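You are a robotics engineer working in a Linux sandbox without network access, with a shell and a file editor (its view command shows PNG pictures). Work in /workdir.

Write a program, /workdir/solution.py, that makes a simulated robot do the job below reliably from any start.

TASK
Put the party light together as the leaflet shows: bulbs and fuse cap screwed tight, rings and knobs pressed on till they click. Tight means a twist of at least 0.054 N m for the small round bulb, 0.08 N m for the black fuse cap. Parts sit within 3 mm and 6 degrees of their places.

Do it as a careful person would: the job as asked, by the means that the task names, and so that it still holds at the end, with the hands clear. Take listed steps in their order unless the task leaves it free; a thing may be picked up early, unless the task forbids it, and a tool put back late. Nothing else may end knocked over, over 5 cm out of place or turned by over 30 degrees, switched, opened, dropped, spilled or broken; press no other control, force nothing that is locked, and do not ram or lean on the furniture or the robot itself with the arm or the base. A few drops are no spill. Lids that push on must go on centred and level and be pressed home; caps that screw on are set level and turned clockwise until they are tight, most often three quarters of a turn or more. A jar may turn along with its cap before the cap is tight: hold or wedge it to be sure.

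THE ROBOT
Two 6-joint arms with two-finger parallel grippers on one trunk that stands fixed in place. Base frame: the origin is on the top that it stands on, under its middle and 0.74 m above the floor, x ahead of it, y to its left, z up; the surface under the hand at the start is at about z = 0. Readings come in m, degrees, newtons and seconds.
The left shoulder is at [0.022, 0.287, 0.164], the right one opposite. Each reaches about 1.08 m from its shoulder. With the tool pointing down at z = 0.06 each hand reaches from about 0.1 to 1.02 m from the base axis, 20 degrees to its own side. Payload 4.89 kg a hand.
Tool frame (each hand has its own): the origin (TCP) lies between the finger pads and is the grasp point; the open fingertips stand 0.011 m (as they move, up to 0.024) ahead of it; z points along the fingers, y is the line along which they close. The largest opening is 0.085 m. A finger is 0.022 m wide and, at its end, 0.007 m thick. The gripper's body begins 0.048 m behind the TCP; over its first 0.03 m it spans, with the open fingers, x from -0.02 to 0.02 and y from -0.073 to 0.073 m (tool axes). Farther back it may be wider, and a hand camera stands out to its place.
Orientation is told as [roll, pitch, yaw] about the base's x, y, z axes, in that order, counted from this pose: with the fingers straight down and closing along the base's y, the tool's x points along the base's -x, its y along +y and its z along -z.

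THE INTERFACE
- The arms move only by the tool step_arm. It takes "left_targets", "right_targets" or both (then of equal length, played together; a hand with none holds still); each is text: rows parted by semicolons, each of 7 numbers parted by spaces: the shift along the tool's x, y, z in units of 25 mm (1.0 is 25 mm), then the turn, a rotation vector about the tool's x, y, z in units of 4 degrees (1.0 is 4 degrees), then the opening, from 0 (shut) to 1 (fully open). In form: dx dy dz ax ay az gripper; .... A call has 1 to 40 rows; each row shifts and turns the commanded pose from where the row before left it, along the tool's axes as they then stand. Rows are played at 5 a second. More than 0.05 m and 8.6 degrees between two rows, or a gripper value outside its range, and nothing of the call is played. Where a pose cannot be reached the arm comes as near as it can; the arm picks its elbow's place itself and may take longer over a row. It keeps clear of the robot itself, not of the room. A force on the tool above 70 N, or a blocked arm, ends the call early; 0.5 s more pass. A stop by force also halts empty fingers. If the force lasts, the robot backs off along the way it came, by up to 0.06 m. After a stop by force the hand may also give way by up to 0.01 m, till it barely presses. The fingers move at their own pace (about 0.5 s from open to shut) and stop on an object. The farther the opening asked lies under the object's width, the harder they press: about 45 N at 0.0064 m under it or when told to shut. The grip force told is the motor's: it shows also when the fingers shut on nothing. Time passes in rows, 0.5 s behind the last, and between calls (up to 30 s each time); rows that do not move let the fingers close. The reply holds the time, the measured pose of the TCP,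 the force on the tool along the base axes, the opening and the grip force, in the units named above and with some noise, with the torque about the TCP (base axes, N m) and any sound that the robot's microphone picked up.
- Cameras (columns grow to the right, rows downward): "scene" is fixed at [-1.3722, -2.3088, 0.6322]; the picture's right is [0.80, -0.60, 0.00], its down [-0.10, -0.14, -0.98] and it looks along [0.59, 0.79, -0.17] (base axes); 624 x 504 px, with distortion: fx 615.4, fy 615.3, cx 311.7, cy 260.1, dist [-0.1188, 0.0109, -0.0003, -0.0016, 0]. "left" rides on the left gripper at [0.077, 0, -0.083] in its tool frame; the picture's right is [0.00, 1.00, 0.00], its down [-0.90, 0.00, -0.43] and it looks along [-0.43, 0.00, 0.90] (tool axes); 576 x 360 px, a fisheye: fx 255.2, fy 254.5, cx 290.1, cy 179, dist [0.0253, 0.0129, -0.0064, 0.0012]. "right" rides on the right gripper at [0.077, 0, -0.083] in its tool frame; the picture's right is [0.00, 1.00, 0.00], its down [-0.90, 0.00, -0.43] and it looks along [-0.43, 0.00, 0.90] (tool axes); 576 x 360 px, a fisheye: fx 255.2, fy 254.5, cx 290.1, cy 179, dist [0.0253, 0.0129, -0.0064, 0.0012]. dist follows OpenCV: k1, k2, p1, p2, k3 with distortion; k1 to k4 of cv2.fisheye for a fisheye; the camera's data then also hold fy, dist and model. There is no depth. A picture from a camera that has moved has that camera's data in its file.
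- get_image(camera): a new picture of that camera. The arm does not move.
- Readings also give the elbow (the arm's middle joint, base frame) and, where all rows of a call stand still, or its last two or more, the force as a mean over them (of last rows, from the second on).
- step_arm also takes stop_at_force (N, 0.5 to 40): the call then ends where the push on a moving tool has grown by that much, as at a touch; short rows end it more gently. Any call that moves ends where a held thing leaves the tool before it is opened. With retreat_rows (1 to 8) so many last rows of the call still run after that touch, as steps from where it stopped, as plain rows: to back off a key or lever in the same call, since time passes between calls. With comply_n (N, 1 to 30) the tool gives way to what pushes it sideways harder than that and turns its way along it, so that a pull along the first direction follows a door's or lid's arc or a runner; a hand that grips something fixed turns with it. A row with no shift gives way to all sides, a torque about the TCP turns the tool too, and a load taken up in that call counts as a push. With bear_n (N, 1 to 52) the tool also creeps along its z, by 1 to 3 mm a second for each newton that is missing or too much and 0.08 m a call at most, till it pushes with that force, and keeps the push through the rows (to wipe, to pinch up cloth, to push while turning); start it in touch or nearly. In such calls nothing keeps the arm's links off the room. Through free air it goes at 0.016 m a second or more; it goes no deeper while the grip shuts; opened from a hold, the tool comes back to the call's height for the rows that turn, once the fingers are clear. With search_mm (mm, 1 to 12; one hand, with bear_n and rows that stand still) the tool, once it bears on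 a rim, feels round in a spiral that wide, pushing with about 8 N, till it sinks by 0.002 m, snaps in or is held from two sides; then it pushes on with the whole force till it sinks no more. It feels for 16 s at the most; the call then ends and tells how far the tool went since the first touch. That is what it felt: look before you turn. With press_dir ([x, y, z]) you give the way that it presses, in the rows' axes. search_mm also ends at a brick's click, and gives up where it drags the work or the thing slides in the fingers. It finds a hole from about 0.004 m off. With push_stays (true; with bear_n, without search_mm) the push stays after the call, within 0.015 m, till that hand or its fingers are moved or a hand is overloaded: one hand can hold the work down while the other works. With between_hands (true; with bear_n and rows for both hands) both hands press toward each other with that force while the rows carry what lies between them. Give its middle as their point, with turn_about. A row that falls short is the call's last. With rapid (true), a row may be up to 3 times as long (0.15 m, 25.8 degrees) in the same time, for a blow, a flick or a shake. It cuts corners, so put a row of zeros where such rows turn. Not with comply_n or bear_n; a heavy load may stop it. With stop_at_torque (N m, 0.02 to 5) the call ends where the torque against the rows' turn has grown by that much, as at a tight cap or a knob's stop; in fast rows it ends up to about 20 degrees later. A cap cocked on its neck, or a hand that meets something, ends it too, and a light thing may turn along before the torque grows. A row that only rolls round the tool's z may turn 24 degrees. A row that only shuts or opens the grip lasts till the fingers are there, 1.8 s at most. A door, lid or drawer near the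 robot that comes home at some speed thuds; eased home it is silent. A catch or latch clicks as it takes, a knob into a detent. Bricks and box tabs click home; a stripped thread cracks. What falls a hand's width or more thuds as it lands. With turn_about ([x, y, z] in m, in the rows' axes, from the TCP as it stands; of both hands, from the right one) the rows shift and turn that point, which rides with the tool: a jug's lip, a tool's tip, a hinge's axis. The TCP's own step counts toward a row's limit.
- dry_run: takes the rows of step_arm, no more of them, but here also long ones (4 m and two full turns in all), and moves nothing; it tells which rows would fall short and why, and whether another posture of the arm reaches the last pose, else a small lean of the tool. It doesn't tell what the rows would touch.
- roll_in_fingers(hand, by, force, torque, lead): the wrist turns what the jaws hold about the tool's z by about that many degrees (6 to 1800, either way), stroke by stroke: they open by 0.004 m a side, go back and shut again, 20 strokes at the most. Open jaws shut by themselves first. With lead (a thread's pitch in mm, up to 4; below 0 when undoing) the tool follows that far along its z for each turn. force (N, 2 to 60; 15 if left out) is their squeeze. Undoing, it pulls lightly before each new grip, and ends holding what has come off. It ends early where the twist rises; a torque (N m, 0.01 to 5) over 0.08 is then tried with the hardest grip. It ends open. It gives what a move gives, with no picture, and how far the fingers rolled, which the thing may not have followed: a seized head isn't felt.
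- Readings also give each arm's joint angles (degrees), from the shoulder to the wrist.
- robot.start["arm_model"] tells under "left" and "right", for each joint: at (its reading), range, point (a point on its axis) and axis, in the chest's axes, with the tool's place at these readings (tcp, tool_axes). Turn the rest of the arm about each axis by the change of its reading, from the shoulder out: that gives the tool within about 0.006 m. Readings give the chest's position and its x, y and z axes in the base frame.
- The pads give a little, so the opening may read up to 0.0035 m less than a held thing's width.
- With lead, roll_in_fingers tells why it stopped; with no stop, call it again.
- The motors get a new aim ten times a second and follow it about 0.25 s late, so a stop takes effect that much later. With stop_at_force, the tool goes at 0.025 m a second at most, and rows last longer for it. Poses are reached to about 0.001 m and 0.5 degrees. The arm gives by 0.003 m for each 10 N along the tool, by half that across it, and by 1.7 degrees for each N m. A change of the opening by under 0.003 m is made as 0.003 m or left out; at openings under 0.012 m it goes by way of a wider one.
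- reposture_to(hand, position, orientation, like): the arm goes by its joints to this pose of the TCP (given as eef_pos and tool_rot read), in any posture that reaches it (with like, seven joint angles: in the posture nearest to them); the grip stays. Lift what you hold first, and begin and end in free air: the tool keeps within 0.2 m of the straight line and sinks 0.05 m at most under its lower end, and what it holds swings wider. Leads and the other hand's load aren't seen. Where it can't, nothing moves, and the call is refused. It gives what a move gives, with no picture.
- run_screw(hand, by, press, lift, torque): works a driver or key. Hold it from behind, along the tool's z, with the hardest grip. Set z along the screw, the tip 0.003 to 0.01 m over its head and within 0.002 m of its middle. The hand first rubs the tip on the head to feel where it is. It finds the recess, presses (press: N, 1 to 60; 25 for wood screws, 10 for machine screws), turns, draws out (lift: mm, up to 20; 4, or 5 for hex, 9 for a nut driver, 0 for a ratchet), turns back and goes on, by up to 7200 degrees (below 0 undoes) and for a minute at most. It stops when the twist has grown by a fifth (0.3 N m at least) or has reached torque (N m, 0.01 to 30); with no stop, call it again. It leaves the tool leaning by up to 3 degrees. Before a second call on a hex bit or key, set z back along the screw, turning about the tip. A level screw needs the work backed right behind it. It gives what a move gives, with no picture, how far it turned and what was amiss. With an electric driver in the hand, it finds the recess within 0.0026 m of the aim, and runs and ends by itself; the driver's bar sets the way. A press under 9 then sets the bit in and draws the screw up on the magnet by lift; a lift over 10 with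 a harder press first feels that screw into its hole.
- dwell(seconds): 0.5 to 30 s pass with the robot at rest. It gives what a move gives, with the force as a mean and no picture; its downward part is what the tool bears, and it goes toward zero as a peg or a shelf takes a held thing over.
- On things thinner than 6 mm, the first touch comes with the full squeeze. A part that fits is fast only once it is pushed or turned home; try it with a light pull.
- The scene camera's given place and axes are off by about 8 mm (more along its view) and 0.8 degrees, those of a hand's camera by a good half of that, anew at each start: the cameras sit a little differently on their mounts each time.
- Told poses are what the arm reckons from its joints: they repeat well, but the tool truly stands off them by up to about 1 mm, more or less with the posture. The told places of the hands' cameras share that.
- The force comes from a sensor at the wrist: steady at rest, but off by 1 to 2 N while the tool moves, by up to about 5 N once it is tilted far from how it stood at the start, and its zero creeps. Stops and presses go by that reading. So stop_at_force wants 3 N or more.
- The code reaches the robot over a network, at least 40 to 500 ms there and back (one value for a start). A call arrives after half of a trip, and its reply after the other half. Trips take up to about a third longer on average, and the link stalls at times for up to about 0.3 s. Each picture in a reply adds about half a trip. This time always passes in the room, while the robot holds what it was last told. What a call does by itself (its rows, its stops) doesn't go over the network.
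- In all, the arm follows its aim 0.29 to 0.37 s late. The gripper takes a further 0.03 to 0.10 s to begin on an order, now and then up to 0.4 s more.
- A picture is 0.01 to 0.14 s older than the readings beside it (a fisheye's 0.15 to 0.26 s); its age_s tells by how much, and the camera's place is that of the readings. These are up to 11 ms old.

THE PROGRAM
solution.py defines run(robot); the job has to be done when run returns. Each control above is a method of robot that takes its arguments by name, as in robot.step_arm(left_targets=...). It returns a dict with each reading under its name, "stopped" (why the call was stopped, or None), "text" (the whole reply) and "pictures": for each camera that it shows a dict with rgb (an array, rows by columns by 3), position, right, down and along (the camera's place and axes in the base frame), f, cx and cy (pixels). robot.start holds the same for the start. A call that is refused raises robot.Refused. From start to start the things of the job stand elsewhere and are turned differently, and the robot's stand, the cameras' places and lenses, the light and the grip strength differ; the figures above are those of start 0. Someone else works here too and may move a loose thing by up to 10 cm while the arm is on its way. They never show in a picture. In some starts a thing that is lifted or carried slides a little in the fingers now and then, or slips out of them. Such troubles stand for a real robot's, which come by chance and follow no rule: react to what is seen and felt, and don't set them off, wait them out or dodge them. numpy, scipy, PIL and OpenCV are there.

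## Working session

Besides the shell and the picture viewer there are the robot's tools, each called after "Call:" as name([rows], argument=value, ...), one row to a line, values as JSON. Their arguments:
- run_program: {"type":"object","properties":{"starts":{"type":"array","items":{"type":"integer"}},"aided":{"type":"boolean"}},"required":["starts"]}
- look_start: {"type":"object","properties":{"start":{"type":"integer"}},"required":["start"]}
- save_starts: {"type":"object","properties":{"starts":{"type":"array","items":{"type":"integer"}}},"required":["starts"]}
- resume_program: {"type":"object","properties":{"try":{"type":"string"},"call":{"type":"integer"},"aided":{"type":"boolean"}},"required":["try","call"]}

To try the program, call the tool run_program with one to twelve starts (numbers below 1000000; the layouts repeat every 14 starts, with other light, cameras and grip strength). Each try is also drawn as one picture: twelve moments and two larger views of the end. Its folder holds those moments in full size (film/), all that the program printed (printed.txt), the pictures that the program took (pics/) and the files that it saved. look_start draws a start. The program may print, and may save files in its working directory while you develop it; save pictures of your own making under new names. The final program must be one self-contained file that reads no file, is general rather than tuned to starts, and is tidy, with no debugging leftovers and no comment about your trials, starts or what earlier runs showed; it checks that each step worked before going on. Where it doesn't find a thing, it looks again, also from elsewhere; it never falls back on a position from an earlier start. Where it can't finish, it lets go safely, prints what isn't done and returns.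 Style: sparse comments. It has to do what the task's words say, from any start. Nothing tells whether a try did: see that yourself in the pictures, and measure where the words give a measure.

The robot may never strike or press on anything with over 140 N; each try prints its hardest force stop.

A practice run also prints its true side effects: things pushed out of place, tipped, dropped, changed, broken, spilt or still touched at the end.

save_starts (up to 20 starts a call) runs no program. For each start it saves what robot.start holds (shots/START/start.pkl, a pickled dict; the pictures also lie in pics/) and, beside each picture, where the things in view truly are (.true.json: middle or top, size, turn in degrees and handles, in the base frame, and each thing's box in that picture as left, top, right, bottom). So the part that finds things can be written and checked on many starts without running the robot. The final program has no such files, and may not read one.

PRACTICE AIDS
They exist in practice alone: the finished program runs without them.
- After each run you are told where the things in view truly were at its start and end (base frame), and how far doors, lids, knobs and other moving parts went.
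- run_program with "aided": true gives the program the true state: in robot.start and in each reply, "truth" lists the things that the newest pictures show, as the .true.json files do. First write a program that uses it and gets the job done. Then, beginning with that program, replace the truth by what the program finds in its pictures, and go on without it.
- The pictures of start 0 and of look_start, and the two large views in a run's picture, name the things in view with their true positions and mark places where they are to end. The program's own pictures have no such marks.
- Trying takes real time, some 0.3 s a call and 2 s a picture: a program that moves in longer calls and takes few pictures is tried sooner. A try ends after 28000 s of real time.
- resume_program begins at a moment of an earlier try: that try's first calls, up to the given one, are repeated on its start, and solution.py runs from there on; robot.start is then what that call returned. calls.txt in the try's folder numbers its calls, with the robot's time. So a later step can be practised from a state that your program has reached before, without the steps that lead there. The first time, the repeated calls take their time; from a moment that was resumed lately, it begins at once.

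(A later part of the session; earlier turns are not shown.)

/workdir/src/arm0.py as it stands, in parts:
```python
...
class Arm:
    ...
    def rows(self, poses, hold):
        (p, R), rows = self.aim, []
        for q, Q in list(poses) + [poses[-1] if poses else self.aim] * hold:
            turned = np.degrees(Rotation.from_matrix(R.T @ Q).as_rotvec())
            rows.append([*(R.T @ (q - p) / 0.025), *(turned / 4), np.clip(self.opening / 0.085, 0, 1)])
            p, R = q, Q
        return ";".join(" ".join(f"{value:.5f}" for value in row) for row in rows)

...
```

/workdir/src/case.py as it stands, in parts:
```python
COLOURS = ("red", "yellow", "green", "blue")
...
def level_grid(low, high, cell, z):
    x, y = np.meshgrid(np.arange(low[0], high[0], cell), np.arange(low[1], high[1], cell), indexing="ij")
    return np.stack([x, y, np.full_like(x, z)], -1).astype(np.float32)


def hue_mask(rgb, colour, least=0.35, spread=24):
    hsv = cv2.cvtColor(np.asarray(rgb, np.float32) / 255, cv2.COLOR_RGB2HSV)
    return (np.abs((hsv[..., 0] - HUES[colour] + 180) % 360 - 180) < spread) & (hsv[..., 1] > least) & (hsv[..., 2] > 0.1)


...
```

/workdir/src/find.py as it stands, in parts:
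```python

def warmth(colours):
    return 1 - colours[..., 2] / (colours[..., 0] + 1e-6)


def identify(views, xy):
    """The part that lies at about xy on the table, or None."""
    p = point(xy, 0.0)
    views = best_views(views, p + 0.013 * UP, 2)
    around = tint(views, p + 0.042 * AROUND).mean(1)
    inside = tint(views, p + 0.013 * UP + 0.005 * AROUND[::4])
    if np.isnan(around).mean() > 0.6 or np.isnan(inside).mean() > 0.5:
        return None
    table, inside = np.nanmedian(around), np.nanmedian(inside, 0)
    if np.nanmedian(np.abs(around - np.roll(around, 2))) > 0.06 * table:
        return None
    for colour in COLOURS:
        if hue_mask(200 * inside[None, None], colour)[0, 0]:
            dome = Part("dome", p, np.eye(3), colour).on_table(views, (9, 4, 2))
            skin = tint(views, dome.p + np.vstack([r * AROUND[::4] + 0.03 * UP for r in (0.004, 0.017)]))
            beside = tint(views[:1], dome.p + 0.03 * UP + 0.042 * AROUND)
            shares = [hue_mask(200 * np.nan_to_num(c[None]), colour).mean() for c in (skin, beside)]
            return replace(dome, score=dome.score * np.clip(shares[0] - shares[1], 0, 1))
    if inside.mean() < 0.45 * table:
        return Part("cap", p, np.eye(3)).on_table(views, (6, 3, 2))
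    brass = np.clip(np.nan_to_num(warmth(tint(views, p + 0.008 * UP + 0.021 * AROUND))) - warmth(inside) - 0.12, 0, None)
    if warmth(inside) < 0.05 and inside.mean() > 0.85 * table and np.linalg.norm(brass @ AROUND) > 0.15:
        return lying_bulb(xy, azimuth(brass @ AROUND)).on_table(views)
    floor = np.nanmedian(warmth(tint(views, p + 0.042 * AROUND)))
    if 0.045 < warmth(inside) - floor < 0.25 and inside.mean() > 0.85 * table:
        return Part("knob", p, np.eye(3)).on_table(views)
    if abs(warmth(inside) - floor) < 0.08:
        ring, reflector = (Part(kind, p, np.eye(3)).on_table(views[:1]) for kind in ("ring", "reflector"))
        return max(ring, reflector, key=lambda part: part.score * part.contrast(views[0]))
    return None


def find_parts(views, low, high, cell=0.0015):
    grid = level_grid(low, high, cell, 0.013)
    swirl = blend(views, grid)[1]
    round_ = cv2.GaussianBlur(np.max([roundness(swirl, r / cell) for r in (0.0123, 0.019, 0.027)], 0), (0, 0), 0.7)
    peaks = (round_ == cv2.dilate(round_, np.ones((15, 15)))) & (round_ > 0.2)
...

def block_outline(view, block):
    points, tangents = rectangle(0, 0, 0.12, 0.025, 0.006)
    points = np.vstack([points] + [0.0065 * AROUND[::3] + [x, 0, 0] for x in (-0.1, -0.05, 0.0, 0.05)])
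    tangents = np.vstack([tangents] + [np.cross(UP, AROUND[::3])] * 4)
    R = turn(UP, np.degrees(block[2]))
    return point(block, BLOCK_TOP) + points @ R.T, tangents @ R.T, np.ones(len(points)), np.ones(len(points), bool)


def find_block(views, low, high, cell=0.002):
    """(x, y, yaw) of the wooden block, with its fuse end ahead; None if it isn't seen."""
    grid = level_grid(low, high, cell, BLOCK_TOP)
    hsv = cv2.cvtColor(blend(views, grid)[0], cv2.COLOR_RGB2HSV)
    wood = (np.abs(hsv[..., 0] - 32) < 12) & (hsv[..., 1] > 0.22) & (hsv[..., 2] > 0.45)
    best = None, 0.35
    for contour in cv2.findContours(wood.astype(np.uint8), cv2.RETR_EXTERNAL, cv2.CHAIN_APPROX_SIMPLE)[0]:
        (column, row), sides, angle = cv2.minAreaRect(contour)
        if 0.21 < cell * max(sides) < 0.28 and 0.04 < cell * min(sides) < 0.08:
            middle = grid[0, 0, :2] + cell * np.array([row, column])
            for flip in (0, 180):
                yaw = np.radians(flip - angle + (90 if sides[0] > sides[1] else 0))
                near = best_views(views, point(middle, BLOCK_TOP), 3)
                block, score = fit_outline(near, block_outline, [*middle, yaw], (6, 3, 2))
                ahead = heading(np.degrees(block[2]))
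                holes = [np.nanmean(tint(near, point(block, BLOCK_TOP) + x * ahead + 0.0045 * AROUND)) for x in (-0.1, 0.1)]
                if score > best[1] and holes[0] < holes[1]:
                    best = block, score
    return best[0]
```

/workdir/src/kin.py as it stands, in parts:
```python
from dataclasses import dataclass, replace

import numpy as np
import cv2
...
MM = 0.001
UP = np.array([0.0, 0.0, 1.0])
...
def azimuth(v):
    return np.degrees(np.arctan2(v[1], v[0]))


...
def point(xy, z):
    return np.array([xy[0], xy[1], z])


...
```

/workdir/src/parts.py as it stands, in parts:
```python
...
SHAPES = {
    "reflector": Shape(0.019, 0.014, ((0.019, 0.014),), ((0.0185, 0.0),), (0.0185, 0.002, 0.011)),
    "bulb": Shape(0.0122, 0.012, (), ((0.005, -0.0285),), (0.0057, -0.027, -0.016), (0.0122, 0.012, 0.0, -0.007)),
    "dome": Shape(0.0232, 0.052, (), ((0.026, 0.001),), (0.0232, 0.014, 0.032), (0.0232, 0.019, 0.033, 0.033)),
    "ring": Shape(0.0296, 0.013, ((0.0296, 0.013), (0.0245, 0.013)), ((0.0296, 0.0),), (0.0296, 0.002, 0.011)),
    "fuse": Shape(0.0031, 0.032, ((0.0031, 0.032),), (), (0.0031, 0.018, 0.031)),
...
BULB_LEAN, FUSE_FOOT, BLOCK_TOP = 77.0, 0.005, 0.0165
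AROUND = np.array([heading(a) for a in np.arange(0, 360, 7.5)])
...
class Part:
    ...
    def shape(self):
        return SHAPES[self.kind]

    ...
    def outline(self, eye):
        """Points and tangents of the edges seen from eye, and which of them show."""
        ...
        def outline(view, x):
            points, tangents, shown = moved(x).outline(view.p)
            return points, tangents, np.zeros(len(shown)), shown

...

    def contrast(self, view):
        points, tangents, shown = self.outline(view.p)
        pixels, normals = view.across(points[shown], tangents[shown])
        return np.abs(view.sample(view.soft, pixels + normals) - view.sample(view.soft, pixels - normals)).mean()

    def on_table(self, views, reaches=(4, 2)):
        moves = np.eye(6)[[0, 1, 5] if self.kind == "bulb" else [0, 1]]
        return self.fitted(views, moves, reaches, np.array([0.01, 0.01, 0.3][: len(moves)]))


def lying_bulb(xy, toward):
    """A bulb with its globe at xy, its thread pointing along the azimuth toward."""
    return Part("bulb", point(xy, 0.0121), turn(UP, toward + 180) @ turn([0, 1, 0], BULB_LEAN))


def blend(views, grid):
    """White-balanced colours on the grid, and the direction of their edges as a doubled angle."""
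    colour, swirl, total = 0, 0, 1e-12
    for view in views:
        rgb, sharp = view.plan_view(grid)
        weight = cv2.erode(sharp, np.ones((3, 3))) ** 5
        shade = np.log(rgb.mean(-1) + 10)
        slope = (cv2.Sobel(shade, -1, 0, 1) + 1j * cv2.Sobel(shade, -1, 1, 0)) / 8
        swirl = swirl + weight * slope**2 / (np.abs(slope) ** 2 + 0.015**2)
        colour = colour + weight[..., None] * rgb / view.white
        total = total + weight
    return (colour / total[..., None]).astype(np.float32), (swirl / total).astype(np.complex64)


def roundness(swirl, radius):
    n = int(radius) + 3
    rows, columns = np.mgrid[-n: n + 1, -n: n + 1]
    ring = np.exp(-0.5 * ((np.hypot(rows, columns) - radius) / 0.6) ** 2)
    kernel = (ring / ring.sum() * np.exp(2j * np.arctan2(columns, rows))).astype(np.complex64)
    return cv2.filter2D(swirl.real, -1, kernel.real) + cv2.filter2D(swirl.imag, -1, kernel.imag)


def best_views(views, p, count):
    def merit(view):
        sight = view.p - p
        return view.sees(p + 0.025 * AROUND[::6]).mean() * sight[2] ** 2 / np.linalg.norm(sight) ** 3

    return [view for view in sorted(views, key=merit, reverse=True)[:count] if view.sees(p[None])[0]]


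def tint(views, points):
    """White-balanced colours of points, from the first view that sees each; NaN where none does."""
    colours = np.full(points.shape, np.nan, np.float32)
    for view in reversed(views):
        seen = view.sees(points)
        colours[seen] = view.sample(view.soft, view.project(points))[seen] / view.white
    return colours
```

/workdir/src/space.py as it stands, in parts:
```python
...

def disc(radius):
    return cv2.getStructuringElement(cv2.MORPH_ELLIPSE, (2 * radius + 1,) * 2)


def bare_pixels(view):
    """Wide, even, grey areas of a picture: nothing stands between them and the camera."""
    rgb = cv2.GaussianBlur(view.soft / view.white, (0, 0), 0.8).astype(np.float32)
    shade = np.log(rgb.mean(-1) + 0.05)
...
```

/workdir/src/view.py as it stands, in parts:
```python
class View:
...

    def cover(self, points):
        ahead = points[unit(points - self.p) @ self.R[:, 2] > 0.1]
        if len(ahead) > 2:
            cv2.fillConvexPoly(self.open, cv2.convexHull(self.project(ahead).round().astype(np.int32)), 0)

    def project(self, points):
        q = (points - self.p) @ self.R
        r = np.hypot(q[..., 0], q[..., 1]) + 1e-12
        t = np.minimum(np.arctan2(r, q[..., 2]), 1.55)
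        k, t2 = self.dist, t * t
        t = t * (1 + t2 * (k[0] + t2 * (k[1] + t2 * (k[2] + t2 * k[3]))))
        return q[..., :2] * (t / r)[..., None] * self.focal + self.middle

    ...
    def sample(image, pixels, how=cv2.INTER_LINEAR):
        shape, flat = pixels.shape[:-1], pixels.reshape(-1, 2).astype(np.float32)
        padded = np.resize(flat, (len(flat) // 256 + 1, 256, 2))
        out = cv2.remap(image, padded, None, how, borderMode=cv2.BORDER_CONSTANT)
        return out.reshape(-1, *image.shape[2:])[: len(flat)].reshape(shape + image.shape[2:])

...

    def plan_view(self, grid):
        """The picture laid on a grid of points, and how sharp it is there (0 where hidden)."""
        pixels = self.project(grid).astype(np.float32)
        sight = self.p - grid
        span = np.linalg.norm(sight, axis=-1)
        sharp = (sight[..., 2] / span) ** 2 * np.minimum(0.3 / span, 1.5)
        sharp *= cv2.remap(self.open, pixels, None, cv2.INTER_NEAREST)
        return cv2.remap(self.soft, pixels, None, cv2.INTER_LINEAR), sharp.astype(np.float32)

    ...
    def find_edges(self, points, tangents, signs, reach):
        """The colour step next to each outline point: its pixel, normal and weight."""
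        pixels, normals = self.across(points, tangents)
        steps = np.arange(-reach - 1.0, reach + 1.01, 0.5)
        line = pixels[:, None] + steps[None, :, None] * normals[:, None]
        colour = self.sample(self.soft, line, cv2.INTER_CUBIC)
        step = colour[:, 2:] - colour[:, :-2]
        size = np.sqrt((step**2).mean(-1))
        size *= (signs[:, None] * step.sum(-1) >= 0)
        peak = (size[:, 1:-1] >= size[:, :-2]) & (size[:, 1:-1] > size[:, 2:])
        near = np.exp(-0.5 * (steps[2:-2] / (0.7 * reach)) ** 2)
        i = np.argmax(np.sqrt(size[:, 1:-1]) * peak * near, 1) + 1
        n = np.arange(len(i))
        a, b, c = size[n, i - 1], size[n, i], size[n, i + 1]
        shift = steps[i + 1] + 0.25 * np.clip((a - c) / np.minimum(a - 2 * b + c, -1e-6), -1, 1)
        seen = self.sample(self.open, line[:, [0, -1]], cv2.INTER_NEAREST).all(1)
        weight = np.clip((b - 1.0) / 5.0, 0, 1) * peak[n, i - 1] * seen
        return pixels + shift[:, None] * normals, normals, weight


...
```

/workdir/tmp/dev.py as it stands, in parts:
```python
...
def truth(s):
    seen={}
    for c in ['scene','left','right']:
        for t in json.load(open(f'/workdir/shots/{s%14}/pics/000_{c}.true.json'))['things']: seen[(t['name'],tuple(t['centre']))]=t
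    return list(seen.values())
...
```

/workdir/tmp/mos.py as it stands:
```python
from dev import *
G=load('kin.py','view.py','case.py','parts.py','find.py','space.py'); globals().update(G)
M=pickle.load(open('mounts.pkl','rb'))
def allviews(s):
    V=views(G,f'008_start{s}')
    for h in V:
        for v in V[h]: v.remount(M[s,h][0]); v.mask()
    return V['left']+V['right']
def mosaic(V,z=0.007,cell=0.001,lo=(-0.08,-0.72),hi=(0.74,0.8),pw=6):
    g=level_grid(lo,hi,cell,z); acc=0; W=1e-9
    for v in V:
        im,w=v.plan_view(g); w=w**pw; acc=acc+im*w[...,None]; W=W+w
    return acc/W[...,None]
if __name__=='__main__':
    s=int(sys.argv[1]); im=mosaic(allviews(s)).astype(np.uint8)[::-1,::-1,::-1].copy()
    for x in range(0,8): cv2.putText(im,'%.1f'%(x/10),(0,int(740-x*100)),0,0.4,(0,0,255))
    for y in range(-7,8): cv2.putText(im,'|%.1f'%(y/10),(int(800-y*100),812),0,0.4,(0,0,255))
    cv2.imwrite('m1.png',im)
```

View /workdir/tmp/m1.png

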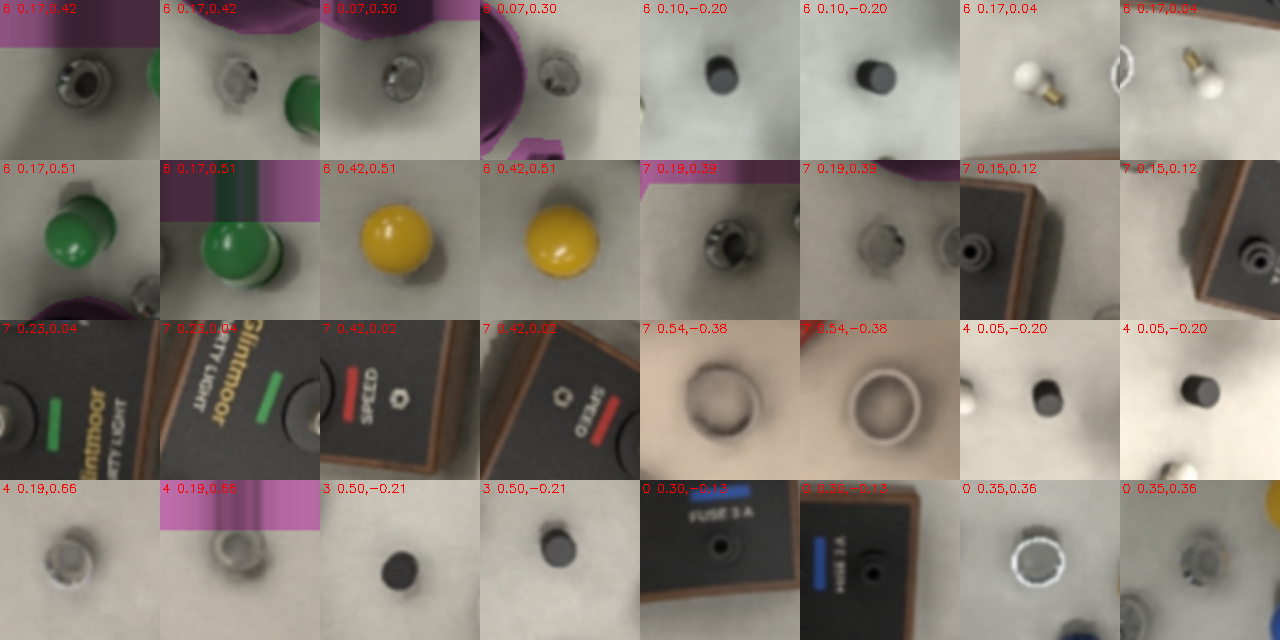

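```bash
cd /workdir/src; python3 - <<'EOF'
import re
s=open('parts.py').read()
a=s.index('    def contrast(self, view):'); b=s.index('    def on_table(')
s=s[:a]+'''    def silhouette(self, view):
        points = self.outline(view.p)[0]
        return cv2.convexHull(view.project(points).astype(np.float32))[:, 0]

'''+s[b:]
a=s.index('def blend(')
rest=s[a:]; s=s[:a]
open('parts.py','w').write(s.rstrip()+'\n')
v=open('view.py').read()
v=v.replace('''    def cover(self, points):''','''    @cached_property
    def bare(self):
        """Marks the wide, even, grey areas: nothing stands between them and the camera."""
        rgb = cv2.GaussianBlur(self.soft / self.white, (0, 0), 0.8).astype(np.float32)
        shade = np.log(rgb.mean(-1) + 0.05)
        slope = np.hypot(cv2.Sobel(shade, -1, 0, 1), cv2.Sobel(shade, -1, 1, 0)) / 8
        even = (slope < 0.018) & (np.ptp(rgb, axis=-1) < 0.12 * rgb.max(-1)) & (rgb.max(-1) > 0.4) & (self.open > 0)
        areas = ndimage.label(cv2.morphologyEx(even.astype(np.uint8), cv2.MORPH_OPEN, disc(4)))[0]
        wide = np.bincount(areas.ravel()) > 2500
        wide[0] = False
        return cv2.dilate(wide[areas].astype(np.uint8), disc(1)) & self.open

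    def cover(self, points):''')
v=v.replace('''    def plan_view(self, grid):
        """The picture laid on a grid of points, and how sharp it is there (0 where hidden)."""''','''    def colours(self, pixels):
        """White-balanced colours; NaN where the robot is in the way."""
        seen = self.sample(self.open, pixels, cv2.INTER_NEAREST) > 0
        return np.where(seen[..., None], self.sample(self.soft, pixels) / self.white, np.nan).astype(np.float32)

    def plan_view(self, grid, image=None):
        """The picture laid on a grid of points, and how sharp it is there (0 where hidden)."""''')
v=v.replace("return cv2.remap(self.soft, pixels, None, cv2.INTER_LINEAR), sharp","return cv2.remap(self.soft if image is None else image, pixels, None, cv2.INTER_LINEAR), sharp")
v='''

def disc(radius):
    return cv2.getStructuringElement(cv2.MORPH_ELLIPSE, (2 * radius + 1,) * 2)


'''+v
open('view.py','w').write(v)
k=open('kin.py').read()
k=k.replace("from dataclasses import dataclass, replace\n","from dataclasses import dataclass, replace\nfrom functools import cached_property\n")
open('kin.py','w').write(k)
f=open('find.py').read()
blk=f[f.index('def block_outline'):]
open('find.py','w').write('''

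'''+rest[:rest.index('def tint')]+'''def warmth(colours):
    return 1 - colours[..., 2] / (colours[..., 0] + 1e-6)


def ramp(value, poor, good):
    return float(np.clip((np.nan_to_num(value, nan=poor) - poor) / (good - poor), 0, 1))


def seen_only(colours):
    return colours[~np.isnan(colours[..., 0])]


def likeness(part, view):
    """How well the colours in and around a part's outline suit its kind, from 0 to 1."""
    rim = view.project(part.outline(view.p)[0])
    middle = (rim.min(0) + rim.max(0)) / 2
    directions = AROUND[::2, :2]
    spokes = directions * ((rim - middle) @ directions.T).max(0)[:, None]
    inside = seen_only(view.colours(middle + np.array([0.25, 0.5, 0.7])[:, None, None] * spokes))
    gap = 0.008 * view.focal[0] / np.linalg.norm(part.p - view.p) + 1
    halo = seen_only(view.colours(middle + spokes + gap * directions))
    if len(inside) < 24 or len(halo) < 8:
        return 0.0
    if part.kind == "dome":
        shares = [hue_mask(200 * c[None], part.colour).mean() for c in (inside, halo)]
        return ramp(shares[0], 0.5, 0.85) * ramp(shares[1], 0.5, 0.15)
    grey = halo[np.ptp(halo, axis=1) < 0.16 * halo.max(1)]
    if len(grey) < 0.6 * len(halo):
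        return 0.0
    table = np.median(grey, 0)
    shade, warm = inside.mean(1) / table.mean(), np.median(warmth(inside)) - warmth(table)
    if part.kind == "cap":
        return ramp(np.percentile(shade, 85), 0.85, 0.65) * ramp(abs(warm), 0.25, 0.15)
    if part.kind == "knob":
        return ramp(np.median(shade), 0.7, 0.9) * ramp(warm, 0.025, 0.05) * ramp(warm, 0.3, 0.2)
    if part.kind == "bulb":
        globe, thread = (view.colours(view.project(part.p + z * part.R[:, 2] + r * AROUND[::6])).mean(0)
                         for z, r in ((0.0, 0.005), (-0.021, 0.002)))
        return ramp(globe.mean() / table.mean(), 0.75, 0.95) * ramp(warmth(thread) - warmth(globe), 0.1, 0.25)
    return ramp(abs(warm), 0.15, 0.08) * ramp(np.percentile(shade, 85), 0.5, 0.7) * ramp(np.median(shade), 1.25, 1.05)


def appraise(part, views, reaches=(6, 3, 2)):
    """The part fitted to the views that show it best, with a score for edges and colours together."""
    views = best_views(views, part.p + 0.5 * part.shape.top * UP, 2)
    if not any(likeness(part, view) > 0 for view in views):
        return replace(part, score=0.0)
    part = part.on_table(views, reaches)
    return replace(part, score=part.score * np.mean([likeness(part, view) for view in views]))


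def guesses(views, low, high, cell=0.0015):
    """Parts that might lie on the table, from round edges and from spots of colour."""
    grid = level_grid(low, high, cell, 0.013)
    colour, swirl = blend(views, grid)

    def blur(image, radius):
        return cv2.GaussianBlur(image.astype(np.float32), (0, 0), radius / cell)

    def peaks(score, least):
        return grid[(score == cv2.dilate(score, np.ones((15, 15)))) & (score > least)][:, :2]

    shade, warm = colour.mean(-1) + 0.01, warmth(colour)
    rounds = {kind: blur(roundness(swirl, radius / cell), MM) for kind, radius in
              (("ring", 0.0275), ("reflector", 0.019), ("knob", 0.0123))}
    for kind, score in rounds.items():
        yield from (Part(kind, point(xy, 0), np.eye(3)) for xy in peaks(score, 0.17))
    for xy in peaks(1 - blur(shade, 0.005) / blur(shade, 0.02), 0.25):
        yield Part("cap", point(xy, 0), np.eye(3))
    globes = rounds["knob"] + blur(shade, 0.005) / blur(shade, 0.015)
    for xy in peaks(blur(warm, 0.003) - blur(warm, 0.012), 0.07):
        places = xy + 0.021 * AROUND[:, :2]
        globe = places[np.argmax(ndimage.map_coordinates(globes, ((places - grid[0, 0, :2]) / cell).T, order=1))]
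        yield lying_bulb(globe, azimuth(xy - globe))
    colour = 200 * blend(views, grid + 0.017 * UP.astype(np.float32))[0]
    for name in COLOURS:
        yield from (Part("dome", point(xy, 0), np.eye(3), name) for xy in peaks(blur(hue_mask(colour, name), 0.012), 0.6))


def bareness(views, grid):
    """The share of the views, by their sharpness, that see bare table at each point."""
    laid = [view.plan_view(grid, view.bare) for view in views]
    return sum(bare * sharp**2 for bare, sharp in laid) / (sum(sharp**2 for _, sharp in laid) + 1e-6)


def find_parts(views, low, high, fixed):
    """The parts that lie on open table, clear of the fixed things, the surest first."""
    found = []
    for part in guesses(views, low, high):
        beside = point(part.p, 0) + (part.shape.radius + np.array([0.018, 0.03]))[:, None, None] * AROUND
        if fixed.distance(part.p[None])[0] > 0.6 * part.shape.radius and bareness(views, beside).mean() > 0.2:
            found.append(appraise(part, views))
    parts = []
    for part in sorted(found, key=lambda part: -part.score):
        if part.score > 0.25 and not any(part.overlaps(other) for other in parts):
            parts.append(part)
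    return parts


'''+blk.replace("np.nanmean(tint(near, point(block, BLOCK_TOP) + x * ahead + 0.0045 * AROUND))","np.nanmean(near[0].colours(near[0].project(point(block, BLOCK_TOP) + x * ahead + 0.0045 * AROUND)))"))
s=open('parts.py').read()
s=s.replace('''    def silhouette(self, view):
        points = self.outline(view.p)[0]
        return cv2.convexHull(view.project(points).astype(np.float32))[:, 0]
''','''    def overlaps(self, other):
        return np.linalg.norm((self.p - other.p)[:2]) < 0.85 * (self.shape.radius + other.shape.radius)
''')
open('parts.py','w').write(s)
EOF
cat > solid.py <<'EOF'


class Solids:
    """Upright boxes with rounded corners, standing on the table: x, y, yaw, half length, half width, rounding, top."""

    def __init__(self, rows):
        self.rows = np.array(rows, float).reshape(-1, 7)

    def distance(self, points):
        x, y, yaw, length, width, rounding, top = self.rows.T
        dx, dy = points[:, :1] - x, points[:, 1:2] - y
        along = np.maximum(np.abs(dx * np.cos(yaw) + dy * np.sin(yaw)) - length, 0)
        across = np.maximum(np.abs(dy * np.cos(yaw) - dx * np.sin(yaw)) - width, 0)
        out, above = np.hypot(along, across) - rounding, points[:, 2:] - top
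        gap = np.hypot(np.maximum(out, 0), np.maximum(above, 0)) + np.minimum(np.maximum(out, above), 0)
        return gap.min(1, initial=1.0)


def post(xy, radius, top):
    return xy[0], xy[1], 0.0, 0.0, 0.0, radius, top
EOF
cd ../tmp; sed -i "s/'find.py','space.py'/'find.py','solid.py'/" mos.py
cat > det.py <<'EOF'
from mos import *
import time,warnings
warnings.simplefilter('ignore')
N=dict(reflector=4,bulb=4,dome=4,ring=4,cap=1,knob=2,fuse=0)
def fixed_of(s,B):
    c=M[s,'left'][1]
    return Solids([(c[0],c[1],c[3],.18,.075,0,.058),(*B,.12,.025,0,.0165),post((.06,.42),.076,.2),post((.06,-.42),.076,.2),post((0,0),.045,.2)])
if __name__=='__main__':
  for s in map(int,sys.argv[1:]):
    V=allviews(s); t0=time.time()
    B=find_block(V,(-0.08,-0.72),(0.74,0.8)); P=find_parts(V,(-0.06,-0.72),(0.70,0.8),fixed_of(s,B))
    pickle.dump((B,[(p.kind,p.p,p.R,p.colour,p.score) for p in P]),open(f'det{s}.pkl','wb'))
    T=truth(s); line=f'== {s} %.1fs '%(time.time()-t0)
    for k in SHAPES:
        out=[]
        for i,p in enumerate([p for p in P if p.kind==k]):
            c=p.p-0.0083*p.R[:,2]*(k=='bulb')
            d=[np.linalg.norm(np.array(t['centre'][:2])-c[:2]) for t in T if k in t['name'].split()[-1] and (not p.colour or p.colour in t['name'])]
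            e=min(d)*1000 if d and min(d)<0.02 else None
            out.append(('|' if i==N[k] else '')+('(%.2f,%.2f)'%tuple(p.p[:2]) if p.score<0.5 or i>=N[k] else '')+'%d'%(p.score*100)+('' if e is None else '[%.0f]'%e if e>2.5 else "'"))
        if N[k]: line+=' '+k[:4]+': '+' '.join(out)+(' MISSING' if len(out)<N[k] else '')
    print(line,flush=True)
EOF
(python3 det.py 0 1 2 3 4 5 > a.txt 2>&1 &  python3 det.py 6 7 8 9 10 11 > b.txt 2>&1; wait); cat a.txt b.txt
```

```text
== 0 13.2s  refl: 83' 82' 64' (0.35,0.36)49' |(0.16,-0.53)38 (0.16,-0.32)32 (0.60,-0.24)30 (0.64,-0.25)28 (0.13,0.07)25 bulb: 66' 62' (0.06,0.19)25 MISSING dome: 98' 96' 90' 86' ring: 88' 64 61' (0.04,-0.30)47' |(0.52,0.54)37 (0.53,0.31)36 (0.65,0.31)35 (0.52,0.48)34 (0.48,0.57)33 (0.54,0.59)31 cap: 86 |(0.54,-0.21)41 (0.56,0.18)29 knob: 93 89
== 1 13.7s  refl: 61' 61' (0.19,0.39)49' (0.56,-0.23)39 |(0.51,0.62)36 (0.41,0.59)36[7] (0.56,0.79)34 (0.51,0.67)34 (0.52,0.57)31 (0.48,0.51)30 (0.52,0.47)28 (0.66,-0.51)26 bulb: 74' 67' 52' (0.25,-0.15)44' dome: 98' 90' 84' 78' ring: 57 51' (0.30,-0.07)47' (0.60,-0.40)34 cap: 70 |(0.49,0.07)41 (0.49,0.05)39 (0.03,0.20)28 knob: 79 76
== 2 12.8s  refl: 79' 79' 69' 69' |(0.54,0.13)33 (0.64,-0.27)26 (0.64,0.59)26 bulb: 77 75' 59' 52' |(0.53,0.08)32 (0.53,-0.01)30 (0.64,-0.52)30 dome: 98' 92' 86' 58' ring: 79' 77' 68 56' |(0.52,0.49)50 (0.53,0.26)40 cap: 75 |(0.54,-0.22)40 knob: 82 81 |(0.63,0.55)35 (0.65,0.56)33
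== 3 13.0s  refl: 61' 53[3] 52' 51[4] |(0.52,0.35)44 (0.19,0.04)42 (0.51,0.55)42 (0.55,0.68)39 (0.23,0.16)36 (0.42,-0.11)35 (0.50,0.60)34 (0.58,0.68)32 (0.52,0.64)32 (0.51,0.49)31 (0.43,0.69)30 (0.67,0.69)29 (0.66,-0.12)28 (0.47,0.52)27 (0.07,0.08)25 bulb: 83 (0.21,0.15)42' (0.13,-0.07)37' (0.33,-0.14)28 |(0.27,-0.14)26 (0.35,-0.14)26 dome: 94' 90' 88' 51' ring: 89 86' 83' 72' |(0.54,-0.00)32 cap: 77 |(0.54,-0.11)35 knob: 90 88
== 4 12.2s  refl: 68' 63' (0.26,0.40)47[4] (0.19,0.67)45[9] |(0.51,0.65)44 (0.54,0.41)36 (0.43,0.12)35 (0.52,0.56)32 (0.54,0.10)31 (0.48,0.51)31 (0.54,0.14)30 (-0.01,0.79)28 (0.56,-0.51)27 (0.53,0.32)25 (0.52,0.75)25 (0.47,0.54)25 (-0.04,0.42)25 bulb: 73' 72 67' 59' |(0.52,0.27)29 dome: 98' 97' 93' 81' ring: 75' 75 72' 66' |(0.53,0.47)34 (0.55,0.02)32 (0.60,-0.40)31 cap: 82 |(0.53,0.18)32 (0.54,0.07)28 knob: 82 82
Traceback (most recent call last):
  File "/workdir/tmp/det.py", line 11, in <module>
    B=find_block(V,(-0.08,-0.72),(0.74,0.8)); P=find_parts(V,(-0.06,-0.72),(0.70,0.8),fixed_of(s,B))
                                                                                      ~~~~~~~~^^^^^
  File "/workdir/tmp/det.py", line 7, in fixed_of
    return Solids([(c[0],c[1],c[3],.18,.075,0,.058),(*B,.12,.025,0,.0165),post((.06,.42),.076,.2),post((.06,-.42),.076,.2),post((0,0),.045,.2)])
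                                                    ^^^^^^^^^^^^^^^^^^^^^
TypeError: Value after * must be an iterable, not NoneType
== 6 12.0s  refl: 79' 73' 71' 70' |(0.10,-0.20)46 (0.54,0.45)45 (0.51,0.65)44 (0.52,0.57)42 (0.52,0.09)36 (0.49,0.79)31 (0.53,0.15)30 (0.53,0.33)29 (0.58,0.42)28 (0.48,0.54)26 bulb: 70' 61' 60' 58 |(0.52,0.28)29 dome: 100' 97' 93' 88' |(0.65,-0.30)27 ring: 79' 75' 70' 67 |(0.60,-0.40)34 (0.54,0.04)31 cap: (0.53,0.19)30 knob: 90 87
Traceback (most recent call last):
  File "/workdir/tmp/det.py", line 11, in <module>
    B=find_block(V,(-0.08,-0.72),(0.74,0.8)); P=find_parts(V,(-0.06,-0.72),(0.70,0.8),fixed_of(s,B))
                                                                                      ~~~~~~~~^^^^^
  File "/workdir/tmp/det.py", line 7, in fixed_of
    return Solids([(c[0],c[1],c[3],.18,.075,0,.058),(*B,.12,.025,0,.0165),post((.06,.42),.076,.2),post((.06,-.42),.076,.2),post((0,0),.045,.2)])
                                                    ^^^^^^^^^^^^^^^^^^^^^
TypeError: Value after * must be an iterable, not NoneType
```

```bash
cd /workdir/tmp; cat > t.py <<'EOF'
from det import *
s=int(sys.argv[1]); V=allviews(s)
g=level_grid((-0.08,-0.72),(0.74,0.8),0.002,0.0)
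b=bareness(V,g)
im=mosaic(V,cell=0.002).astype(np.uint8)[...,::-1]
out=np.vstack([im[::-1,::-1],np.dstack([(b*255).astype(np.uint8)]*3)[::-1,::-1]])
cv2.imwrite(sys.argv[2],out)
EOF
python3 t.py 1 m1.png; python3 t.py 3 m2.png; python3 -c "
import cv2,numpy as np
cv2.imwrite('m1.png',np.hstack([cv2.imread('m1.png'),cv2.imread('m2.png')]))"
```

```text
(no output)
```

View /workdir/tmp/m1.png

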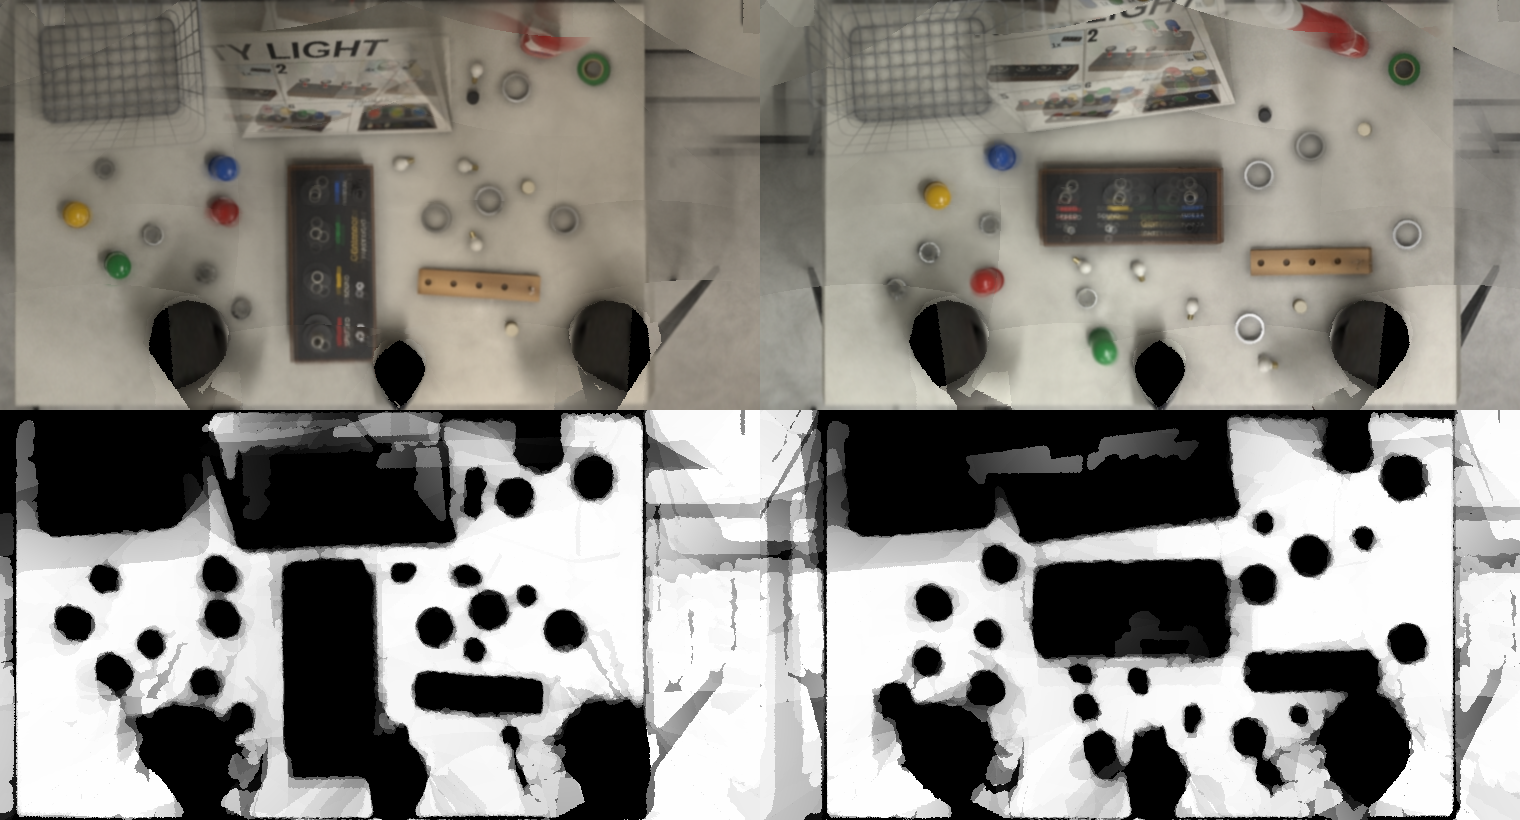

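```bash
cd /workdir/tmp; cat > why.py <<'EOF'
from det import *
cache={}
for s,x,y in eval(sys.argv[1]):
    if s not in cache: cache={s:allviews(s)}
    V=cache[s]; print('--',s,x,y)
    for g in guesses(V,(x-.06,y-.06),(x+.06,y+.06)):
        if np.hypot(g.p[0]-x,g.p[1]-y)>0.02: continue
        vs=best_views(V,g.p+0.5*g.shape.top*UP,2); f=g.on_table(vs,(6,3,2))
        print('  ',g.name,np.round(g.p[:2]*1000),'pre',np.round([likeness(g,v) for v in vs],2),np.round(f.p[:2]*1000),'fit %.2f'%f.score,np.round([likeness(f,v) for v in vs],2), np.round([g.on_table([v],(6,3,2)).score for v in vs],2))
EOF
python3 why.py "[(0,0.06,0.19),(0,0.16,-0.32),(1,0.565,-0.23),(1,0.405,0.59),(3,0.01,-0.21),(3,0.19,0.04),(3,0.21,0.15),(4,0.19,0.66),(6,0.10,-0.2)]"
cat > t.py <<'EOF'
from det import *
for s in (5,7):
    V=allviews(s)
    import inspect
    src=open('/workdir/src/find.py').read(); src=src[src.index('def find_block'):].replace("                if score > best[1]","                print(block,score,holes)\n                if score > best[1]")
    exec(src,G); print(G['find_block'](V,(-0.08,-0.72),(0.74,0.8)))
EOF
python3 t.py
```

```text
-- 0 0.06 0.19
   bulb [ 55. 186.] pre [0.85 0.87] [ 56. 187.] fit 0.27 [0.83 0.93] [0.46 0.38]
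-- 0 0.16 -0.32
   ring [ 147. -333.] pre [1. 1.] [ 145. -334.] fit 0.21 [1. 1.] [0.19 0.23]
   ring [ 168. -329.] pre [0.89 1.  ] [ 172. -330.] fit 0.28 [0.91 1.  ] [0.21 0.28]
   reflector [ 164. -317.] pre [1. 1.] [ 162. -319.] fit 0.37 [0.79 0.95] [0.48 0.42]
   knob [ 160. -323.] pre [0. 0.] [ 160. -320.] fit 0.47 [0. 0.] [0.52 0.5 ]
   bulb [ 162. -321.] pre [0.92 0.42] [ 163. -320.] fit 0.54 [0.19 0.  ] [0.56 0.49]
-- 1 0.565 -0.23
   ring [ 568. -235.] pre [1. 1.] [ 568. -235.] fit 0.40 [1. 1.] [0.46 0.45]
   reflector [ 559. -230.] pre [0.99 1.  ] [ 557. -232.] fit 0.42 [1. 1.] [0.47 0.58]
   knob [ 563. -233.] pre [0. 0.] [ 563. -233.] fit 0.32 [0. 0.] [0.32 0.37]
-- 1 0.405 0.59
   ring [402. 587.] pre [1. 1.] [405. 587.] fit 0.26 [1. 1.] [0.2 0.3]
   reflector [407. 590.] pre [1. 1.] [406. 590.] fit 0.38 [1. 1.] [0.5  0.51]
   knob [399. 586.] pre [0. 0.] [402. 587.] fit 0.36 [0. 0.] [0.26 0.38]
   cap [398. 586.] pre [0.56 0.44] [393. 584.] fit 0.37 [0.44 0.19] [0.34 0.29]
-- 3 0.01 -0.21
   ring [  10. -210.] pre [1. 1.] [   7. -208.] fit 0.26 [1. 1.] [0.26 0.29]
   reflector [  19. -210.] pre [1. 1.] [  21. -215.] fit 0.38 [1. 1.] [0.41 0.36]
   knob [  10. -212.] pre [0. 0.] [  15. -209.] fit 0.57 [0.27 0.16] [0.53 0.58]
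   knob [  26. -207.] pre [0. 0.] [  29. -209.] fit 0.54 [0. 0.] [0.6  0.51]
   cap [  28. -206.] pre [0. 0.] [  32. -209.] fit 0.50 [0.  0.1] [0.53 0.43]
   bulb [   9. -211.] pre [1. 1.] [  14. -209.] fit 0.84 [0.97 1.  ] [0.85 0.82]
-- 3 0.19 0.04
   ring [202.  37.] pre [1. 1.] [203.  36.] fit 0.22 [1. 1.] [0.19 0.23]
   reflector [191.  38.] pre [1. 1.] [192.  39.] fit 0.41 [1. 1.] [0.36 0.43]
   reflector [206.  45.] pre [1. 1.] [203.  41.] fit 0.33 [1. 1.] [0.36 0.34]
   knob [199.  41.] pre [0. 0.] [199.  44.] fit 0.58 [0. 0.] [0.63 0.65]
   bulb [203.  42.] pre [1.   0.74] [204.  42.] fit 0.70 [0.84 0.22] [0.76 0.71]
-- 3 0.21 0.15
   ring [221. 150.] pre [1. 1.] [223. 149.] fit 0.17 [1. 1.] [0.2  0.19]
   reflector [193. 141.] pre [1. 1.] [195. 140.] fit 0.24 [0.98 1.  ] [0.24 0.31]
   reflector [208. 156.] pre [1. 1.] [206. 157.] fit 0.31 [1. 1.] [0.45 0.43]
   knob [201. 147.] pre [0. 0.] [202. 151.] fit 0.38 [0. 0.] [0.59 0.26]
   knob [219. 161.] pre [0.75 0.4 ] [219. 160.] fit 0.37 [0.71 0.42] [0.47 0.42]
   bulb [204. 152.] pre [0.63 0.58] [206. 148.] fit 0.61 [0.59 0.8 ] [0.58 0.56]
-- 4 0.19 0.66
   ring [187. 663.] pre [1. 1.] [185. 663.] fit 0.29 [1. 1.] [0.33 0.35]
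   reflector [187. 664.] pre [1. 1.] [185. 665.] fit 0.51 [1. 1.] [0.61 0.42]
   knob [183. 657.] pre [0. 0.] [184. 658.] fit 0.45 [0. 0.] [0.54 0.52]
   cap [175. 657.] pre [0.68 0.  ] [178. 661.] fit 0.36 [0.75 0.  ] [0.42 0.45]
   cap [196. 670.] pre [0.71 0.54] [190. 670.] fit 0.44 [0.72 0.58] [0.36 0.54]
-- 6 0.1 -0.2
   ring [ 106. -190.] pre [1. 1.] [ 104. -185.] fit 0.15 [1. 1.] [0.15 0.22]
   ring [ 108. -213.] pre [1. 1.] [ 105. -219.] fit 0.16 [1. 1.] [0.19 0.17]
   reflector [ 106. -199.] pre [0.85 1.  ] [ 103. -195.] fit 0.46 [1. 1.] [0.45 0.51]
   knob [  98. -203.] pre [0. 0.] [ 101. -202.] fit 0.66 [0. 0.] [0.71 0.63]
   cap [ 112. -200.] pre [1. 1.] [ 103. -202.] fit 0.76 [1. 1.] [0.6 0.8]
[ 0.23489798 -0.2302882   1.49388323] 0.6635747404180021 [np.float32(nan), np.float32(0.40489385)]
[ 0.23494034 -0.23023999  4.63590046] 0.7292333555615638 [np.float32(0.40541264), np.float32(nan)]
None
[ 0.22274032 -0.24131504 -1.57596332] 0.7598237294493737 [np.float32(0.39158183), np.float32(nan)]
[ 0.22270431 -0.24131458  1.56509681] 0.6962521513903888 [np.float32(nan), np.float32(0.39117748)]
None
```

```bash
cd /workdir/src; python3 - <<'EOF'
v=open('view.py').read()
v=v.replace('''        weight = np.clip((b - 1.0) / 5.0, 0, 1) * peak[n, i - 1] * seen
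        return pixels + shift[:, None] * normals, normals, weight
''','''        pixels, along = pixels + shift[:, None] * normals, 0.5 * normals[:, ::-1] * [1, -1]
        askew = ((self.sample(self.soft, pixels + along) - self.sample(self.soft, pixels - along)) ** 2).mean(-1)
        weight = np.clip((b - 1.0) / 5.0, 0, 1) * np.exp(-2 * askew / (b * b + 1e-6)) * peak[n, i - 1] * seen
        return pixels, normals, weight
''')
open('view.py','w').write(v)
f=open('find.py').read()
a=f.index('    if part.kind == "bulb":\n        globe'); b=f.index('def appraise')
f=f[:a]+'''    if part.kind == "bulb":
        thread = view.colours(view.project(part.p - np.outer(np.linspace(0.016, 0.027, 8), part.R[:, 2])[:, None] + 0.002 * AROUND[::8]))
        globe = view.colours(view.project(part.p + 0.005 * AROUND[::6])).mean(0)
        return ramp(globe.mean() / table.mean(), 0.75, 0.95) * ramp(np.percentile(warmth(thread), 70) - warmth(globe), 0.1, 0.22)
    zones = view.colours(view.project(part.p + 0.013 * UP + np.arange(0.012, 0.0335, 0.0015)[:, None, None] * AROUND))
    steps = np.nan_to_num(np.abs(np.diff(zones.mean(-1), axis=0)))
    inner, outer = (np.percentile(zone.max(0), 40) + 1e-4 for zone in (steps[:6], steps[8:]))
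    size = ramp(outer / inner, 0.8, 1.3) if part.kind == "ring" else ramp(inner / outer, 0.8, 1.5)
    return size * ramp(abs(warm), 0.15, 0.08) * ramp(np.percentile(shade, 85), 0.5, 0.7)


'''+f[b:]
f=f.replace('''    return replace(part, score=part.score * np.mean([likeness(part, view) for view in views]))''',
'''    edges = part.score if part.kind in ("ring", "reflector") else 0.3 + 0.7 * part.score
    return replace(part, score=edges * np.mean([likeness(part, view) for view in views]))''')
a=f.index('                holes = ['); b=f.index('                if score > best[1]')
f=f[:a]+'''                holes = [np.median(np.concatenate([seen_only(v.colours(v.project(end + 0.0045 * AROUND))) for v in near]))
                         for end in point(block, BLOCK_TOP) + np.outer([-0.1, 0.1], ahead)]
'''+f[b:]
a=f.index('def find_parts'); b=f.index('    parts = []\n')
f=f[:a]+'''def find_parts(views, low, high, taken):
    """The parts that lie on the table where taken(points) doesn't rule them out, the surest first."""
    found = [appraise(part, views) for part in guesses(views, low, high) if not taken(part.p[None])[0]]
'''+f[b:]
open('find.py','w').write(f)
p=open('parts.py').read()
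p=p.replace("np.array([0.01, 0.01, 0.3][: len(moves)])","np.array([0.01, 0.01, 0.05][: len(moves)])")
open('parts.py','w').write(p)
EOF
cd ../tmp; python3 - <<'EOF'
s=open('det.py').read()
s=s.replace("P=find_parts(V,(-0.06,-0.72),(0.70,0.8),fixed_of(s,B))","P=find_parts(V,(-0.06,-0.72),(0.70,0.8),taken_of(s,B,V))")
s=s.replace("if __name__",'''def taken_of(s,B,V):
    F=fixed_of(s,B); g=level_grid((-0.1,-0.76),(0.74,0.8),0.004,0.0); flat=g.reshape(-1,3)
    d=F.distance(flat).reshape(g.shape[:2]); db=Solids([post((.06,.42),.13,.2),post((.06,-.42),.13,.2)]).distance(flat).reshape(g.shape[:2])
    big=((bareness(V,g)<0.4)&(d>0.012)&(db>0)).astype(np.uint8)
    big=cv2.dilate(cv2.morphologyEx(big,cv2.MORPH_OPEN,disc(12)),disc(2))
    m=(big>0)|(d<0.008)
    return lambda p: ndimage.map_coordinates(m.astype(float),((p-g[0,0])[:,:2]/0.004).T,order=0,cval=1)>0
if __name__''')
open('det.py','w').write(s)
EOF
(python3 det.py 0 1 2 3 4 5 > a.txt 2>&1 &  python3 det.py 6 7 8 9 10 11 > b.txt 2>&1; wait); cat a.txt b.txt
```

```text
== 0 10.4s  refl: 80' 80' 54' (0.35,0.36)45' |(0.16,-0.53)27 bulb: 75' 69' 56 51 |(0.45,0.07)41 (0.29,-0.20)39 (0.35,-0.20)36 (0.23,-0.47)35 (0.26,0.01)35 (0.27,0.19)35 (0.44,-0.20)35 (0.06,0.19)34 (0.26,-0.09)30 (0.26,-0.17)26 dome: 97' 95' 92' 87' ring: 86' 61 60' (0.04,-0.30)44' cap: 89 knob: 91 90
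== 1 11.5s  refl: 59' 58' (0.19,0.39)35' (0.41,0.59)31[7] |(0.63,0.34)25 bulb: 69' 67' 60' 58' |(0.11,0.24)52 (0.15,0.24)47 (0.17,0.24)44 (0.43,0.16)40 (0.43,0.07)39 (0.32,0.24)39 (0.35,0.24)38 (0.27,0.04)36 (0.40,0.23)36 (0.36,0.04)34 (0.19,0.04)32 (0.30,0.24)28 (0.21,0.24)28 (0.25,0.24)27 dome: 96' 90' 82' 80' ring: 51 (0.30,-0.33)48' (0.30,-0.07)44' (0.57,-0.23)35[6] cap: 74 |(0.04,0.20)44 (0.58,-0.39)28 (0.61,-0.41)25 knob: 83 78 |(0.62,-0.28)26
== 2 10.6s  refl: 77' 71' 65' 62' bulb: 76' 73' 73 68' |(0.23,0.14)37 (0.39,-0.25)37 (0.25,-0.26)36 (0.33,-0.26)35 (0.10,0.20)34 dome: 97' 92' 90' 60' ring: 77' 75' 66 50' cap: 81 |(0.60,-0.61)26 knob: 86 82 |(0.55,0.56)38
== 3 10.2s  refl: 55' (0.29,0.34)46[3] (0.16,0.53)44' (0.14,0.15)44[4] |(0.42,-0.11)27 bulb: 72 66' 58' (0.13,-0.07)46' |(0.33,-0.14)41 (0.27,0.25)41 (0.36,0.25)40 (0.30,0.25)40 (0.27,-0.14)39 (0.24,-0.03)38 (0.37,-0.14)38 (0.24,-0.05)38 (0.39,0.25)38 (0.24,0.07)35 (0.25,-0.07)31 (0.23,-0.44)26 dome: 94' 92' 89' 50' ring: 85 81' 81' 67' cap: 83 |(0.37,0.47)49 knob: 91 89
== 4 9.9s  refl: 62' 57' (0.26,0.40)40[4] (0.19,0.66)39[9] |(0.52,0.75)26 bulb: 73' 72' 69' 61 |(0.26,0.35)37 (0.21,-0.03)36 dome: 98' 95' 92' 81' ring: 72 70' 70' 63' cap: 86 |(0.59,-0.41)32 knob: 85 84
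== 5 9.8s  refl: 65' 57' 52' (0.44,0.26)47' bulb: 81 72' 70' (0.25,0.34)38 |(0.19,-0.04)35 dome: 93' 91' 89' 88' ring: 76' 68 68' 63' cap: 89 |(0.62,-0.41)26 knob: 92 91
== 6 9.8s  refl: 70' 69' 63' 62' bulb: 72' 67' 62' 60 |(0.26,0.35)36 (0.22,-0.02)33 dome: 98' 95' 95' 86' |(0.65,-0.30)34 ring: 77' 72' 68' 65 cap: 54 |(0.59,-0.41)27 knob: 90 85
== 7 9.2s  refl: 66' 62' 62' 56' bulb: 70' 67' 60' (0.11,0.14)39 |(0.32,0.34)37 dome: 97' 92' 91' 91' ring: 74' 73' 64 59' cap: 98 knob: 92 91
== 8 10.5s  refl: 69' 58' 58[3] 57[3] bulb: 87' 67' 67[3] 66 |(0.21,0.18)38 (0.24,-0.20)36 (0.33,-0.20)29 dome: 92' 91' 87' 73[3] ring: 79' 78 68' 65' cap: 94 knob: 93 88 |(0.65,-0.47)28
== 9 9.5s  refl: 78' 63' 58' (0.17,0.38)48' |(0.52,0.75)29 (0.08,0.10)26 bulb: 81' 72 65' (0.26,0.35)36 |(0.22,-0.02)26 dome: 98' 91' 88' 84' ring: 77' 76 75' 70' cap: 82 |(0.59,-0.41)31 knob: 89 84
== 10 9.7s  refl: 68' 63' (0.34,0.36)46' (0.24,0.54)45' bulb: 74 74' 69' 59' |(0.20,0.43)43 (0.39,0.31)35 (0.26,-0.11)35 (0.23,0.00)31 (0.09,0.28)30 dome: 93' 89' 87 79' ring: 79' 67' 63' 60' cap: 89 knob: 90 87
== 11 9.4s  refl: 62' 59' 50' MISSING bulb: 81' 72 65' (0.25,-0.15)43 |(0.50,-0.34)42' (0.34,-0.15)41 (0.27,0.24)40 (0.37,0.24)39 (0.33,0.24)39 (0.29,0.47)36 (0.39,-0.15)35 (0.25,0.24)30 dome: 99' 95' 91' 88' ring: 75' 73 70' 65' |(0.48,0.64)25 cap: 85 |(0.03,0.28)52 knob: 86 86
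```

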